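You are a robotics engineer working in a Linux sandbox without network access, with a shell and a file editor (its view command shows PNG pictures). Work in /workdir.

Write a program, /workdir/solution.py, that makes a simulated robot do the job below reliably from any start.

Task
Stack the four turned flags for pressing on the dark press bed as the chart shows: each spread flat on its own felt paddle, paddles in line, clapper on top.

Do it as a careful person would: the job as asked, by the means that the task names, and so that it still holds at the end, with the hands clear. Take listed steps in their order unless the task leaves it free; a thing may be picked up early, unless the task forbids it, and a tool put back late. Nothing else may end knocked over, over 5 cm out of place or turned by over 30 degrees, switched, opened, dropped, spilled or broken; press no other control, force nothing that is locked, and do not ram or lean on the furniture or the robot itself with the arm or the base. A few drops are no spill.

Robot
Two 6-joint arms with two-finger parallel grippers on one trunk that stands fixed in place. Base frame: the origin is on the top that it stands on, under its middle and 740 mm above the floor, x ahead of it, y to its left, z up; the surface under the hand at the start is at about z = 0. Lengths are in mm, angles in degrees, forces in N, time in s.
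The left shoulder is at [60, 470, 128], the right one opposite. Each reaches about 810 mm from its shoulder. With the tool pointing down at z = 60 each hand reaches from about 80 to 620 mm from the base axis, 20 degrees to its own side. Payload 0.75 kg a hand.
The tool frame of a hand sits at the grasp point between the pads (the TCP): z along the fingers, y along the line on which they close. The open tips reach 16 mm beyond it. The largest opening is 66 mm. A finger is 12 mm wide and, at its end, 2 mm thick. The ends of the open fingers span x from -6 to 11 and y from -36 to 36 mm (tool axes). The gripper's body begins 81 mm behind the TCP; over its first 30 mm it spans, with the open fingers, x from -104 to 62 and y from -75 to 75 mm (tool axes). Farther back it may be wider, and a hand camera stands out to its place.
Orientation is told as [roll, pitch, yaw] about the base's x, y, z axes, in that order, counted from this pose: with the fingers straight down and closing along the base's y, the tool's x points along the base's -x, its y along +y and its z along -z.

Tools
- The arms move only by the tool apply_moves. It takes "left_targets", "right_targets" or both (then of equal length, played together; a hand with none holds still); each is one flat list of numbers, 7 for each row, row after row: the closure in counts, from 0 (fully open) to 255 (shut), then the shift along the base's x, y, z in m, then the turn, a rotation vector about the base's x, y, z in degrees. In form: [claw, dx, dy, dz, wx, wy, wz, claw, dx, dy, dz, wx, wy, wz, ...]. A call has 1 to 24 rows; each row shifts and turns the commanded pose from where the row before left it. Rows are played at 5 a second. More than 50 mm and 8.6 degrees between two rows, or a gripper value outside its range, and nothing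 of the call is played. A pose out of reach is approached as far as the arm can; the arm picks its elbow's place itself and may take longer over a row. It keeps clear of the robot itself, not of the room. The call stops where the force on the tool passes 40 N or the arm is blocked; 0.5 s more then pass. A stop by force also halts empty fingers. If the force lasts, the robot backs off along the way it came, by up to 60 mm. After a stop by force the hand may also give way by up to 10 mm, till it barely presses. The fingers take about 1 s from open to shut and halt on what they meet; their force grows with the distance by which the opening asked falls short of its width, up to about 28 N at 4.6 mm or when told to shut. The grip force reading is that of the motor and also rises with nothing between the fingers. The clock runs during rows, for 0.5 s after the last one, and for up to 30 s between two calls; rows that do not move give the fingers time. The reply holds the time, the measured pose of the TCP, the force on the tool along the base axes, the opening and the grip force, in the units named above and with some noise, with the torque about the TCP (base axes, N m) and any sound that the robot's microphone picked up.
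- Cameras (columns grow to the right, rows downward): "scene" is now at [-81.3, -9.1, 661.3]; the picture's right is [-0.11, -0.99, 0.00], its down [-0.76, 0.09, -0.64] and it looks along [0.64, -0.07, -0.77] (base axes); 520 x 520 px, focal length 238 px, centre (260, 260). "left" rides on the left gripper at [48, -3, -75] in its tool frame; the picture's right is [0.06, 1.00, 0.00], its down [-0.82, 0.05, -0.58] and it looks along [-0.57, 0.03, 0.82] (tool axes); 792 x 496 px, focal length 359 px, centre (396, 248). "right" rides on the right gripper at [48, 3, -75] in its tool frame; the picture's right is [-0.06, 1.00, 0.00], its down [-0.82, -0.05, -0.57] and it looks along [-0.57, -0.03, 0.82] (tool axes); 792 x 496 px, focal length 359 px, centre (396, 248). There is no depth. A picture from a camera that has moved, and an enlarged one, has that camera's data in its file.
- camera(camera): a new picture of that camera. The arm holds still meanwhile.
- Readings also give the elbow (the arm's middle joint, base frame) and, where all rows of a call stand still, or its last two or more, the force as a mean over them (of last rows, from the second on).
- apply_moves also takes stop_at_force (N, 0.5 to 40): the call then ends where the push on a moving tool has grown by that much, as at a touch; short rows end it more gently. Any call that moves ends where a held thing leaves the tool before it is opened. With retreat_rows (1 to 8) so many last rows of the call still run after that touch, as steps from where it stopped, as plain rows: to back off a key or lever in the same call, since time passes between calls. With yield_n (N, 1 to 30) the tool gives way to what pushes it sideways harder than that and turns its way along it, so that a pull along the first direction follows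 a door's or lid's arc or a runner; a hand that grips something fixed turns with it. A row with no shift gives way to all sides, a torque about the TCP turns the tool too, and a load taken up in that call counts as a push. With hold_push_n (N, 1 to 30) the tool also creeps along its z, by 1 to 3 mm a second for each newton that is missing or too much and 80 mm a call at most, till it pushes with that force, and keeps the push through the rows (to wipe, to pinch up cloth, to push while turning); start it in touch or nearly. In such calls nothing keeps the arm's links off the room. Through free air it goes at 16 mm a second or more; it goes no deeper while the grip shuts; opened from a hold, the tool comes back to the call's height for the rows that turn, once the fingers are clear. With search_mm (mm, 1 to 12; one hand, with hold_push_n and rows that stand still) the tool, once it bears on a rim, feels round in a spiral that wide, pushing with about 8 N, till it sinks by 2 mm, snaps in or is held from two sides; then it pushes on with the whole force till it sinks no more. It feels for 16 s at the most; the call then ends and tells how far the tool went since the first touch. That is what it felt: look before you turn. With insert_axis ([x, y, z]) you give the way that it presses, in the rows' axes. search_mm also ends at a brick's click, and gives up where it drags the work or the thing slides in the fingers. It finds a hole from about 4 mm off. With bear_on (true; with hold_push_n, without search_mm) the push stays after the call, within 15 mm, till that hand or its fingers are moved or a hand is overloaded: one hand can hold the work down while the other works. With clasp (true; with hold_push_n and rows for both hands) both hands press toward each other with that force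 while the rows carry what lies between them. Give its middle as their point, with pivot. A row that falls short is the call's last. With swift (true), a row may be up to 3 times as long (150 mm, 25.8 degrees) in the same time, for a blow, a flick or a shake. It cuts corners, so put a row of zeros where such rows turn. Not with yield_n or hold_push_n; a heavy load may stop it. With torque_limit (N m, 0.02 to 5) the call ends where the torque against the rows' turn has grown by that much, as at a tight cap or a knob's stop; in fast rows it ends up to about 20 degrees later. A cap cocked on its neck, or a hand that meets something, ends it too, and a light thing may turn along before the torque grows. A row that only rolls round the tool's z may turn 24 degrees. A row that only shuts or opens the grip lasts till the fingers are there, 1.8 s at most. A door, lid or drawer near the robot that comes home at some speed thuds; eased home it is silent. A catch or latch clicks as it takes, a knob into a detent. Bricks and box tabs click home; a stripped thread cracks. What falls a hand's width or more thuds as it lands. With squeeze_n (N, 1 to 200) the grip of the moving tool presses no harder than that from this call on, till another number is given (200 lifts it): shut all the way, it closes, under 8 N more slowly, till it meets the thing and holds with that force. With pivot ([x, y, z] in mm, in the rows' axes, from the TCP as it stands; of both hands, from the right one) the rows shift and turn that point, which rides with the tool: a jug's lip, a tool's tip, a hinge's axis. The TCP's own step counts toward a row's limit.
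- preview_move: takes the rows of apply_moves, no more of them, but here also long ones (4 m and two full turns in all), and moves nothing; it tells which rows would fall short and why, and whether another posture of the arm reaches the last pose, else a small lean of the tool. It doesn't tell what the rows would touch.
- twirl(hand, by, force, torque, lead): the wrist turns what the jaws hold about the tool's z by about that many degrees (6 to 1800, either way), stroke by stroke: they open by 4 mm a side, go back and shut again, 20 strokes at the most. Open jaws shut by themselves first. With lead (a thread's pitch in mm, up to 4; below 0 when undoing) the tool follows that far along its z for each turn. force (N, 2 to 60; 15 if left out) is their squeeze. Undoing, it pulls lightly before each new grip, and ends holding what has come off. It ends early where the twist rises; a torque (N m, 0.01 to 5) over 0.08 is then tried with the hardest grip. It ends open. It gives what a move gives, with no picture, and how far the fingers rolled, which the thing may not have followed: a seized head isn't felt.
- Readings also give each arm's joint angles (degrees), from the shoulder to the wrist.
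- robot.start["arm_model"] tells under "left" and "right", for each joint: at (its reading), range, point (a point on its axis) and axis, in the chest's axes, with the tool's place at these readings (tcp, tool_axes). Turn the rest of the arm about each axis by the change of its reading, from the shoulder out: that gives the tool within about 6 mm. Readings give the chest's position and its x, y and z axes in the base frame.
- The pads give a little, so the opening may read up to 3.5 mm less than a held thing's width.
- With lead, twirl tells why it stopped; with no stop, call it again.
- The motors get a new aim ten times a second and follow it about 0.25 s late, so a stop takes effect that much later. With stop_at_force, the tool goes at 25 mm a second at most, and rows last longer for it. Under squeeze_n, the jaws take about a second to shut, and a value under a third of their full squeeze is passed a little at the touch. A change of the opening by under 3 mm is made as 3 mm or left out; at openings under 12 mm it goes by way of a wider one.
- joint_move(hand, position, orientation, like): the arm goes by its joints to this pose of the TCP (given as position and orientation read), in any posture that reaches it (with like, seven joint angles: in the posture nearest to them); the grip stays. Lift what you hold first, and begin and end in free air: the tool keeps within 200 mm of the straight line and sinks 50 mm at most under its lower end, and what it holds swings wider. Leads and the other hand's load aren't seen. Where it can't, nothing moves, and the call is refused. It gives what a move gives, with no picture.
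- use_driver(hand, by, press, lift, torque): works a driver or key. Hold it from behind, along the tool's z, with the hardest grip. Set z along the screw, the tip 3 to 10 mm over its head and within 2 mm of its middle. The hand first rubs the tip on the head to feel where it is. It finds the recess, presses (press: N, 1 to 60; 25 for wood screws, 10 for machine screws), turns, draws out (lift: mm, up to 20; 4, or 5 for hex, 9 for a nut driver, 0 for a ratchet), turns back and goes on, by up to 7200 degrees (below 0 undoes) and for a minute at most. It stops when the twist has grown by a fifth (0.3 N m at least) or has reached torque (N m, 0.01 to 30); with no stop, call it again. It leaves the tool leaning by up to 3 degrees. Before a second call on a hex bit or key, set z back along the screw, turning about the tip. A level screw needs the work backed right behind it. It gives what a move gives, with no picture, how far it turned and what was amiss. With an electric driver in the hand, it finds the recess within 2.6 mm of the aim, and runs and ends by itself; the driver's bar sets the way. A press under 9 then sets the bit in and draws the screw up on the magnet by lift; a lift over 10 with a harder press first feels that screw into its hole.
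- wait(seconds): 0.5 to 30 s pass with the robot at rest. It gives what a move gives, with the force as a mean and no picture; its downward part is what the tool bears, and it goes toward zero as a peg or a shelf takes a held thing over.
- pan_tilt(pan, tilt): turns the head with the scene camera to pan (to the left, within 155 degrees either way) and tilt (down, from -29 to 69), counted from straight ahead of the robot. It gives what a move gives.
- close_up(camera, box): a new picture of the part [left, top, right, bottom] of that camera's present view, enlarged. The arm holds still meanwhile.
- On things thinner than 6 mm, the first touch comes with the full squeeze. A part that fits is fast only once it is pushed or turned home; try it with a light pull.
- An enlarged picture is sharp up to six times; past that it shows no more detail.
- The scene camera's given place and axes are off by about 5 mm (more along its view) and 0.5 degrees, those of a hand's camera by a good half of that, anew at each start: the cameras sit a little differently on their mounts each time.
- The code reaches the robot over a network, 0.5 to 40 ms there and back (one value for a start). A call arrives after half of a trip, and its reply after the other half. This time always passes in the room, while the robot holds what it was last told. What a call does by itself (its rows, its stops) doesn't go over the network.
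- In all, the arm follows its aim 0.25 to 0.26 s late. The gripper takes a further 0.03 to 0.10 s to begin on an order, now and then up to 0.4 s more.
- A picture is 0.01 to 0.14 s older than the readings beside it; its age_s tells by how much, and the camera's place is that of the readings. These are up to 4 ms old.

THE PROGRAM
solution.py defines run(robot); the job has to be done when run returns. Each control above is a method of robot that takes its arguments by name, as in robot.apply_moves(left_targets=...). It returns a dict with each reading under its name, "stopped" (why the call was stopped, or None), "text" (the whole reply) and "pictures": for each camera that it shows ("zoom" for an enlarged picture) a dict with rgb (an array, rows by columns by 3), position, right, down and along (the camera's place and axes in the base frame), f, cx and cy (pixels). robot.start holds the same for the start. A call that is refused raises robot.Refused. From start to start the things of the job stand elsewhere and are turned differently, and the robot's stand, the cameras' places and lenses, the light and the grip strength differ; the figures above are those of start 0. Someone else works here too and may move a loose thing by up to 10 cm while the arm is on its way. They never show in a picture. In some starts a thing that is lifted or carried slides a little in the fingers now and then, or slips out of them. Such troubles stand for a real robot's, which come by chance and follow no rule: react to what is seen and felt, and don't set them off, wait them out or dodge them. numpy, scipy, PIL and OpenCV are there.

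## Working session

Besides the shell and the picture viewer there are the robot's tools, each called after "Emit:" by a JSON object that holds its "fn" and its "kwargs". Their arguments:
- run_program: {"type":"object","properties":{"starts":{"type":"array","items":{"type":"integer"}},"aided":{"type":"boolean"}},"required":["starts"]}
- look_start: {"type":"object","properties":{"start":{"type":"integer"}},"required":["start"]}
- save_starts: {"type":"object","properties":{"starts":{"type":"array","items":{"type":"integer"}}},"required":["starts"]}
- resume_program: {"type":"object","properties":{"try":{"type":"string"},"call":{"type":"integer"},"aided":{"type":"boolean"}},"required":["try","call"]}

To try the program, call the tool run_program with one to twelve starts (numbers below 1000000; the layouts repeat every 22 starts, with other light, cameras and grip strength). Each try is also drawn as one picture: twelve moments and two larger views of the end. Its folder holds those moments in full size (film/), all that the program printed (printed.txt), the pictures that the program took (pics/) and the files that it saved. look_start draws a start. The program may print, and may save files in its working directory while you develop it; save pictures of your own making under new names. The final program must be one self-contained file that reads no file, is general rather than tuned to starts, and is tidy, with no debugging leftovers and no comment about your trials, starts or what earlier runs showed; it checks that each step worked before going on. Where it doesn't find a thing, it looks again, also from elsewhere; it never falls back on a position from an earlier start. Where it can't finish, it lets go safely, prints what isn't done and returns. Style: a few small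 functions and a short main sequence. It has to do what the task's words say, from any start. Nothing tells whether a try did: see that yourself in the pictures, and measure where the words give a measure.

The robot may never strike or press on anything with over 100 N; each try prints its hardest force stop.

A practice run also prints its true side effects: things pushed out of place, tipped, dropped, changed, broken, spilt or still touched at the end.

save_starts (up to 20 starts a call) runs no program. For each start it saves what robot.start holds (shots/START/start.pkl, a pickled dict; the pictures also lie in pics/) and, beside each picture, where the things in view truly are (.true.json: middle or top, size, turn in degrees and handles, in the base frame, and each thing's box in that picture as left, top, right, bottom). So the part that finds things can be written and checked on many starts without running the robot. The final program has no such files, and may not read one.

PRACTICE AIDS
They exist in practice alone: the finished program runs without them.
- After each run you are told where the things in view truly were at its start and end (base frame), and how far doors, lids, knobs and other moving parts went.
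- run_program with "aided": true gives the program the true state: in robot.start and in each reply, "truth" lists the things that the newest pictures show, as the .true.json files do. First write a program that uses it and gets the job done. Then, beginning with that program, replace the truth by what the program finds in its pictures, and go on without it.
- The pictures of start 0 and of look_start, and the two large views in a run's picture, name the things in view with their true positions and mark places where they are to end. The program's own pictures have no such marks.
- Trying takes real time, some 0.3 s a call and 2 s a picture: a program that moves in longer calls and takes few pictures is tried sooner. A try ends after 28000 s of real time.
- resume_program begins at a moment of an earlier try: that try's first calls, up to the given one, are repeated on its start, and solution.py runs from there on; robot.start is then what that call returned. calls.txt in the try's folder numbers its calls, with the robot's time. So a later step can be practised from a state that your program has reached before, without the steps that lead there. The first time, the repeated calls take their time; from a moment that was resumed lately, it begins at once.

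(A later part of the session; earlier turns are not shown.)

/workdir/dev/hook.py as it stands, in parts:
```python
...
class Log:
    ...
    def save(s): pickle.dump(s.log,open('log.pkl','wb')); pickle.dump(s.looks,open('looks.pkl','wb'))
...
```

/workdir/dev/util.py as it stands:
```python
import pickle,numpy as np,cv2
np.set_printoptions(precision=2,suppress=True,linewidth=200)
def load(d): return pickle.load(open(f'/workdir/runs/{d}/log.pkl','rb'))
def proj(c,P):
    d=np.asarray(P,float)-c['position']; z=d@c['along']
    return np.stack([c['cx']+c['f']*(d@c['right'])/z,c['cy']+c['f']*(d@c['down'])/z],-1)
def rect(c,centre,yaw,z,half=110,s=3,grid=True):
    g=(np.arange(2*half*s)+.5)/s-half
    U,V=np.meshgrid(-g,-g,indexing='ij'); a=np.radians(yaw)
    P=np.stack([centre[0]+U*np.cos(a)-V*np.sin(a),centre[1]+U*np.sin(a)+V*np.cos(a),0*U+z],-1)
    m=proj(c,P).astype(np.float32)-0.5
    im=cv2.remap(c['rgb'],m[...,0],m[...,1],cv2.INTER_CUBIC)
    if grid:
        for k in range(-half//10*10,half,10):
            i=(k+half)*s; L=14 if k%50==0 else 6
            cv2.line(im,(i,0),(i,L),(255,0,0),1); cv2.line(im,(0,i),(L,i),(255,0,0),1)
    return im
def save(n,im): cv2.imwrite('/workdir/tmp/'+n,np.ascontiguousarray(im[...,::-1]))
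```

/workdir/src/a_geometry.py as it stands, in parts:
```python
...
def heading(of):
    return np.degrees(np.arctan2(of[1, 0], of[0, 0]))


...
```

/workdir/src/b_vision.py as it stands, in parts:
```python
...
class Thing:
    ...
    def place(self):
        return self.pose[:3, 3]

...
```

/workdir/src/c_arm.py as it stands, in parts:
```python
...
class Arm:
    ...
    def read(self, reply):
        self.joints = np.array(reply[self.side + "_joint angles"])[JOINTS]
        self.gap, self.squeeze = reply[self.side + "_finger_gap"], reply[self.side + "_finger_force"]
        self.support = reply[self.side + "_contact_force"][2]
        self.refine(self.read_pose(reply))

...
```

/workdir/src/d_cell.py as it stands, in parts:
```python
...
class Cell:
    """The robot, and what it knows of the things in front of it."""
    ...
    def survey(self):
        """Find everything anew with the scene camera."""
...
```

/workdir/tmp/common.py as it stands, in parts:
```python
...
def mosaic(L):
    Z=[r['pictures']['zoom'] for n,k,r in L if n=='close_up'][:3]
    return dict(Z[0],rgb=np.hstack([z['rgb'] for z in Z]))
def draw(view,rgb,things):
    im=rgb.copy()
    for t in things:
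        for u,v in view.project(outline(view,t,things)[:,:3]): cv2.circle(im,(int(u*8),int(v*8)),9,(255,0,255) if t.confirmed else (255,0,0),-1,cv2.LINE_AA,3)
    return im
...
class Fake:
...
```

```bash
cd /workdir && cat tmp/common.py; cat > tmp/fs.py <<'EOF'
# first survey with every try of find: fs.py run kind
exec(open('/workdir/tmp/common.py').read())
r,kind=sys.argv[1:3]; L=load(r); c=Cell(Fake(L))
_p=plausible
def plausible(view,t,things,h):
    ok=_p(view,t,things,h)
    if t.kind==kind: print(kind,round(h),t.place.round(),round(heading(t.pose)),t.matched,t.shown,ok)
    return ok
c.survey(); z=[i for i,(n,_,_) in enumerate(L) if n=='close_up'][:3]
rgb=mosaic([L[i] for i in z])['rgb']
save('a.png',cv2.resize(draw(c.last_view,rgb,c.things),None,fx=.85,fy=.85,interpolation=cv2.INTER_AREA))
EOF
python3 tmp/fs.py 051_start50 clapper; grep -B6 -A2 "not where" runs/051_start53/dev.txt | cut -c1-200 | head -12;  grep survey runs/051_start53/dev.txt | head -1
```

```text
import sys,time,glob; sys.path.insert(0,'/workdir/dev')
from util import load,save
for f in ('a_geometry','b_vision','c_arm'): exec(open(f'/workdir/src/{f}.py').read())
np.set_printoptions(precision=1,suppress=True,linewidth=200)
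def truth(L,upto=None):
    T={}
    for n,k,r in L[:upto]:
        for t in r.get('truth',[]):
            c=np.array(t['centre'],float); nm=t['name']
            if 'paddle' in nm: T[nm,round(c[1]/10)]=Thing('paddle',pose(c[0],c[1],c[2]-7,t['yaw']+90)@pose(18))
            elif 'bed' in nm: T[nm]=Thing('bed',pose(c[0],c[1],c[2]-12,t['yaw']))
            elif 'board' in nm: T[nm]=Thing('board',pose(c[0],c[1],0,t['yaw']+90))
            elif 'clapper' in nm: T[nm]=Thing('clapper',pose(c[0],c[1],c[2]-28,t['yaw']+90))
            elif 'flag' in nm:
                C=np.array(t['own_corners'][:3]); m=C.mean(0); d=m-C[2]; T[nm]=Thing(nm.split()[1],pose(m[0],m[1],0,np.degrees(np.arctan2(d[1],d[0]))))
    return list(T.values())
def mosaic(L):
    Z=[r['pictures']['zoom'] for n,k,r in L if n=='close_up'][:3]
    return dict(Z[0],rgb=np.hstack([z['rgb'] for z in Z]))
def draw(view,rgb,things):
    im=rgb.copy()
    for t in things:
        for u,v in view.project(outline(view,t,things)[:,:3]): cv2.circle(im,(int(u*8),int(v*8)),9,(255,0,255) if t.confirmed else (255,0,0),-1,cv2.LINE_AA,3)
    return im
SYM=dict(bed=90,clapper=180,board=180)
def cmp(t,T):
    o=min([o for o in T if o.kind==t.kind],key=lambda o:norm(o.place-t.place)); return np.r_[t.place-o.place,wrapped(heading(t.pose)-heading(o.pose),SYM.get(t.kind,360)),tilt(t.pose)]
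RUNS=['012_start0']+['013_start%d'%i for i in (1,4,9,12,14,16,19)]
exec(open('/workdir/src/d_cell.py').read()); exec(open('/workdir/src/e_task.py').read())
class Fake:
    def __init__(s,L): s.L=L; s.start=L[0][2]; s.z=[r for n,k,r in L if n=='close_up']
    def pan_tilt(s,**k): pass
    def camera(s,camera): return [r for n,k,r in s.L if n=='camera'][0] if camera=='scene' else s.pic
    def close_up(s,**k): return s.z.pop(0)
Cell.park=lambda s,a:None
clapper 12 [439.  14.  12.] 90 53 84 False
clapper 12 [299. -53.  12.] -180 42 42 False
clapper 12 [298.  79.  12.] -180 42 42 False
clapper 0 [312. -50.  -0.] 90 42 42 False
clapper 0 [453.  21.  -0.] 180 47 64 False
clapper 0 [311.  77.   0.] 90 42 42 False
280 t336       step (318 -219 144|13 t35.0) [-0.5  0.8  0.2] Fz 1.8
281 t337       step (318 -219 142|13 t35.0) [-0.8  0.5 -0.6] Fz 1.1
282 t337       step (318 -219 140|13 t35.0) [-0.7 -0.1 -0.5] Fz 6.2
283 t339     press (319 -219 140|13 t35.4) gap 23.4 F [1.3, 3.4, 3.1]
285 t341     move r (285 -227 188|14 t35.1) n1 [-0.8  0.7 -3.4 -0.7  0.6 -0.2] F [ 0.  2. -6.]
287 t342   look r [  8.4  -0.4 -10.5  -0.1  -0.5  -0.4] 371/407 clapper 19/56 (327 -217 88|13 t0.0) err[4 3 -1|-0] T0 
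287 t342   xx locate the clapper is not where it was
287 t342   xx move_rigid the clapper is not where it was
287 t342   xx add_layer the clapper is not where it was
288 t344     move r (258 -237 232|13 t36.2) n1 [-0.2  0.2 -1.4 -0.3  0.1 -0.1] F [ 2.  0. -5.]
289 t347     move r (340 -450 290|0 t0.0) n1 [-0.2 -0.9 -1.2  0.4  0.5 -0.2] F [-7.  0. -7.]
7 t6 survey stack 0 boa(348 66 -0|1 t0.0) bed(323 -217 12|11 t0.0) pad(307 101 12|1 t0.0) pad(306 231 12|1 t0.0) pad(308 -29 12|1 t0.0) pad(286 396 12|-60 t0.0) cla(454 37 12|91 t0.0) dee(389 -499 0|1 t0.0) hol(263 -391 -0|-2 t0.0) sta(391 -389 0|1 t0.0) for(256 -514 -0|-17 t0.0)
```

View /workdir/tmp/a.png

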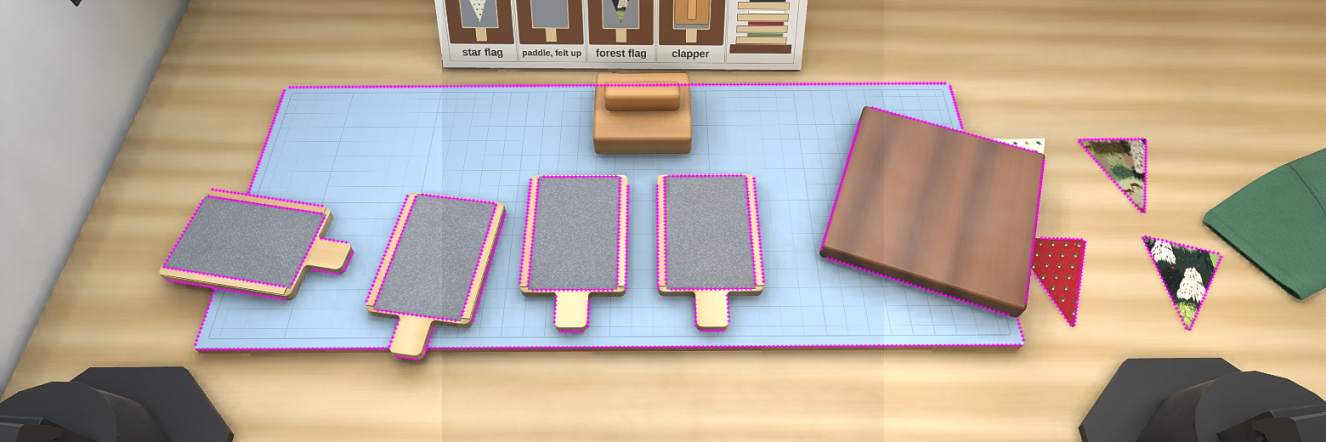

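```bash
cd /workdir && awk '$1>=172 && $1<=232' runs/051_start49/dev.txt | grep -v "step" | cut -c1-170 | head -44; grep -l "slide right \(star\|holly\|deer\|forest\)" runs/0[345]*/dev.txt | while read f; do echo $f $(grep "slide right" $f | grep -v paddle | awk '{printf "%s%s,%s ", $5,$6,$7}'); done
```

```text
172 t227   look r [ 0.1  0.4 -0.5 -0.  -0.3  0. ] 314/347 paddle 141/171 (321 -291 62|-1 t0.8) err[-2 -0 1|-0] T1 
172 t227   seated True [-0.5  0.1  0.   0.   0.  -0.1]
172 t227 DONE paddle 5
172 t227 slide right star (386 -395 -0|0 t0.0) grip (18 -25 16|60 t0.0) to (365 -431 -0|0 t0.0)
173 t231     move r (405 -419 120|60 t0.0) n1 [-0.5 -0.6 -0.7  0.2  0.3  0.2] F [-7. -0. -0.]
174 t232     move r (405 -419 91|60 t0.0) n1 [ 0.8 -0.1 -1.4 -0.  -0.1  0.2] F [1. 0. 3.]
175 t232   look r [ 1.3 -1.2 -0.4  0.   0.1 -0. ] 286/315 star 55/57 (385 -394 -0|0 t0.0) err[-3 -0 0|0] T 1.0
176 t233     move r (404 -419 41|60 t0.0) n1 [-0.8 -0.6 -0.5 -0.  -0.1  0.3] F [ 1. -1.  4.]
177 t233   look r [ 0.7 -1.2 -0.2 -0.  -0.   0.1] 227/254 star 50/51 (386 -394 -0|0 t0.0) err[-2 -0 0|0] T 1.0
179 t236     move r (404 -419 27|60 t0.0) n1 [ 0.3 -0.1  1.3  0.   0.2  0.1] F [ 2. -1.  3.]
184 t240     press (404 -419 19|60 t0.3) gap 0.0 F [-0.9, 0.4, 3.9]
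186 t244     move r (385 -452 78|61 t0.2) n1 [-0.8  3.9  4.8  0.1 -0.1  0.2] F [ 0.  1. -6.]
188 t245   look r [ 0.9  0.5  0.6 -0.2  0.1 -0. ] 263/298 star 3/66 (365 -431 -0|0 t0.0) err[-21 -34 0|-2] T 1.0
188 t245 slide right star (384 -395 0|2 t0.0) grip (18 -25 16|60 t0.0) to (363 -431 0|2 t0.0)
189 t247     move r (387 -456 81|61 t0.2) n1 [-0.3 -0.9  1.9  0.  -0.2  0. ] F [ 2. -0. -6.]
190 t248     move r (403 -419 91|62 t0.0) n1 [ 0.9  0.3  0.2 -0.2  0.2 -0.3] F [-7. -1. -2.]
191 t248   look r [ 0.8 -2.2 -0.6 -0.2 -0.1  0.1] 298/327 star 57/58 (384 -397 0|2 t0.0) err[-2 -0 0|0] T 1.0
192 t249     move r (403 -421 41|62 t0.0) n1 [ 0.3 -1.  -1.3  0.1  0.1  0.2] F [ 1. -0.  3.]
193 t249   look r [ 0.7 -0.9  0.2 -0.1  0.   0. ] 225/252 star 50/51 (384 -397 0|2 t0.0) err[-2 -0 0|-0] T 1.0
195 t252     move r (403 -421 27|62 t0.0) n1 [-0.3 -0.2  0.8  0.2 -0.2 -0.2] F [1. 0. 4.]
200 t257     press (404 -421 19|62 t0.2) gap 0.0 F [1.4, 0.6, 4.2]
202 t260     move r (384 -454 78|63 t0.6) n1 [-0.2  2.8  3.2  0.1  0.1  0.1] F [ 1.  0. -6.]
204 t262   look r [ 0.6 -0.3  0.3 -0.1  0.1  0. ] 264/300 star 3/61 (363 -431 0|2 t0.0) err[-23 -34 0|1] T 1.0
204 t262 slide right star (384 -396 0|0 t0.0) grip (18 -25 16|60 t0.0) to (363 -432 0|0 t0.0)
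205 t264     move r (403 -421 91|60 t0.0) n1 [ 0.5 -1.6  0.4 -0.2 -0.1 -0.1] F [-8. -2. -1.]
206 t264   look r [ 1.  -2.5 -0.5 -0.  -0.   0.1] 288/323 star 57/58 (384 -398 0|1 t0.0) err[-3 -1 0|-0] T 1.0
207 t265     move r (402 -422 41|61 t0.0) n1 [ 0.6 -2.4 -1.2 -0.1 -0.2 -0.2] F [2. 0. 3.]
208 t265   look r [ 1.  -0.9 -0.1  0.   0.   0. ] 226/253 star 51/52 (384 -398 0|1 t0.0) err[-3 -1 0|-0] T 1.0
210 t268     move r (403 -422 27|61 t0.0) n1 [ 0.1  1.1  0.4 -0.1  0.1  0.1] F [1. 1. 4.]
215 t273     press (404 -422 19|61 t0.1) gap 0.0 F [0.8, 0.6, 3.8]
217 t276     move r (385 -454 78|60 t0.3) n1 [-1.3  2.8  3.5 -0.   0.1 -0.2] F [ 0.  0. -5.]
219 t278   look r [ 0.9 -1.  -0.5  0.   0.   0. ] 266/297 star 3/66 (363 -432 0|0 t0.0) err[-23 -35 0|0] T 1.0
219 t278 move_flag right star (384 -398 0|-0 t0.0) grip (10 0 16|90 t0.0) to (334 -292 73|-1 t0.0)
220 t279     move r (387 -459 120|60 t0.4) n1 [ 0.2 -1.2  1.4 -0.   0.2  0. ] F [ 0. -0. -5.]
221 t281     move r (394 -398 120|90 t0.0) n1 [ 0.4 -0.6 -0.8  0.1  0.2  0.6] F [-8. -3. -2.]
222 t282     move r (394 -398 91|90 t0.0) n1 [ 0.7 -1.1 -0.7  0.2 -0.1 -0.1] F [1. 1. 3.]
223 t282   look r [ 1.4 -1.2 -0.4 -0.2 -0.2 -0.1] 323/373 star 56/58 (383 -398 0|0 t0.0) err[-3 -0 0|-0] T 1.0
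224 t283     move r (393 -398 41|90 t0.0) n1 [ 0.3 -0.5 -0.4  0.  -0.1 -0.3] F [1. 0. 3.]
225 t283   look r [ 1.5 -1.  -0.  -0.1 -0.   0.1] 205/242 star 51/53 (383 -397 0|0 t0.0) err[-3 0 0|-0] T 1.0
227 t285     move r (393 -397 27|90 t0.0) n1 [-0.1  0.3  0.9  0.1 -0.1 -0.1] F [ 1. -0.  4.]
231 t289     press (394 -397 19|90 t0.3) gap 29.9 F [0.4, 0.7, 10.2]
232 t292     press (395 -398 19|90 t0.3) gap 2.9 F [0.2, 0.3, 9.2]
232 t292   hold gap 2.9
runs/032_start18/dev.txt holly(259,-401
runs/034_start0/dev.txt holly(253,-393
runs/035_start1/dev.txt star(385,-340
runs/035_start19/dev.txt holly(259,-346
runs/050_start44/dev.txt holly(269,-395 star(406,-385
runs/050_start45/dev.txt star(390,-346
runs/051_start49/dev.txt star(386,-395 star(384,-395 star(384,-396
```

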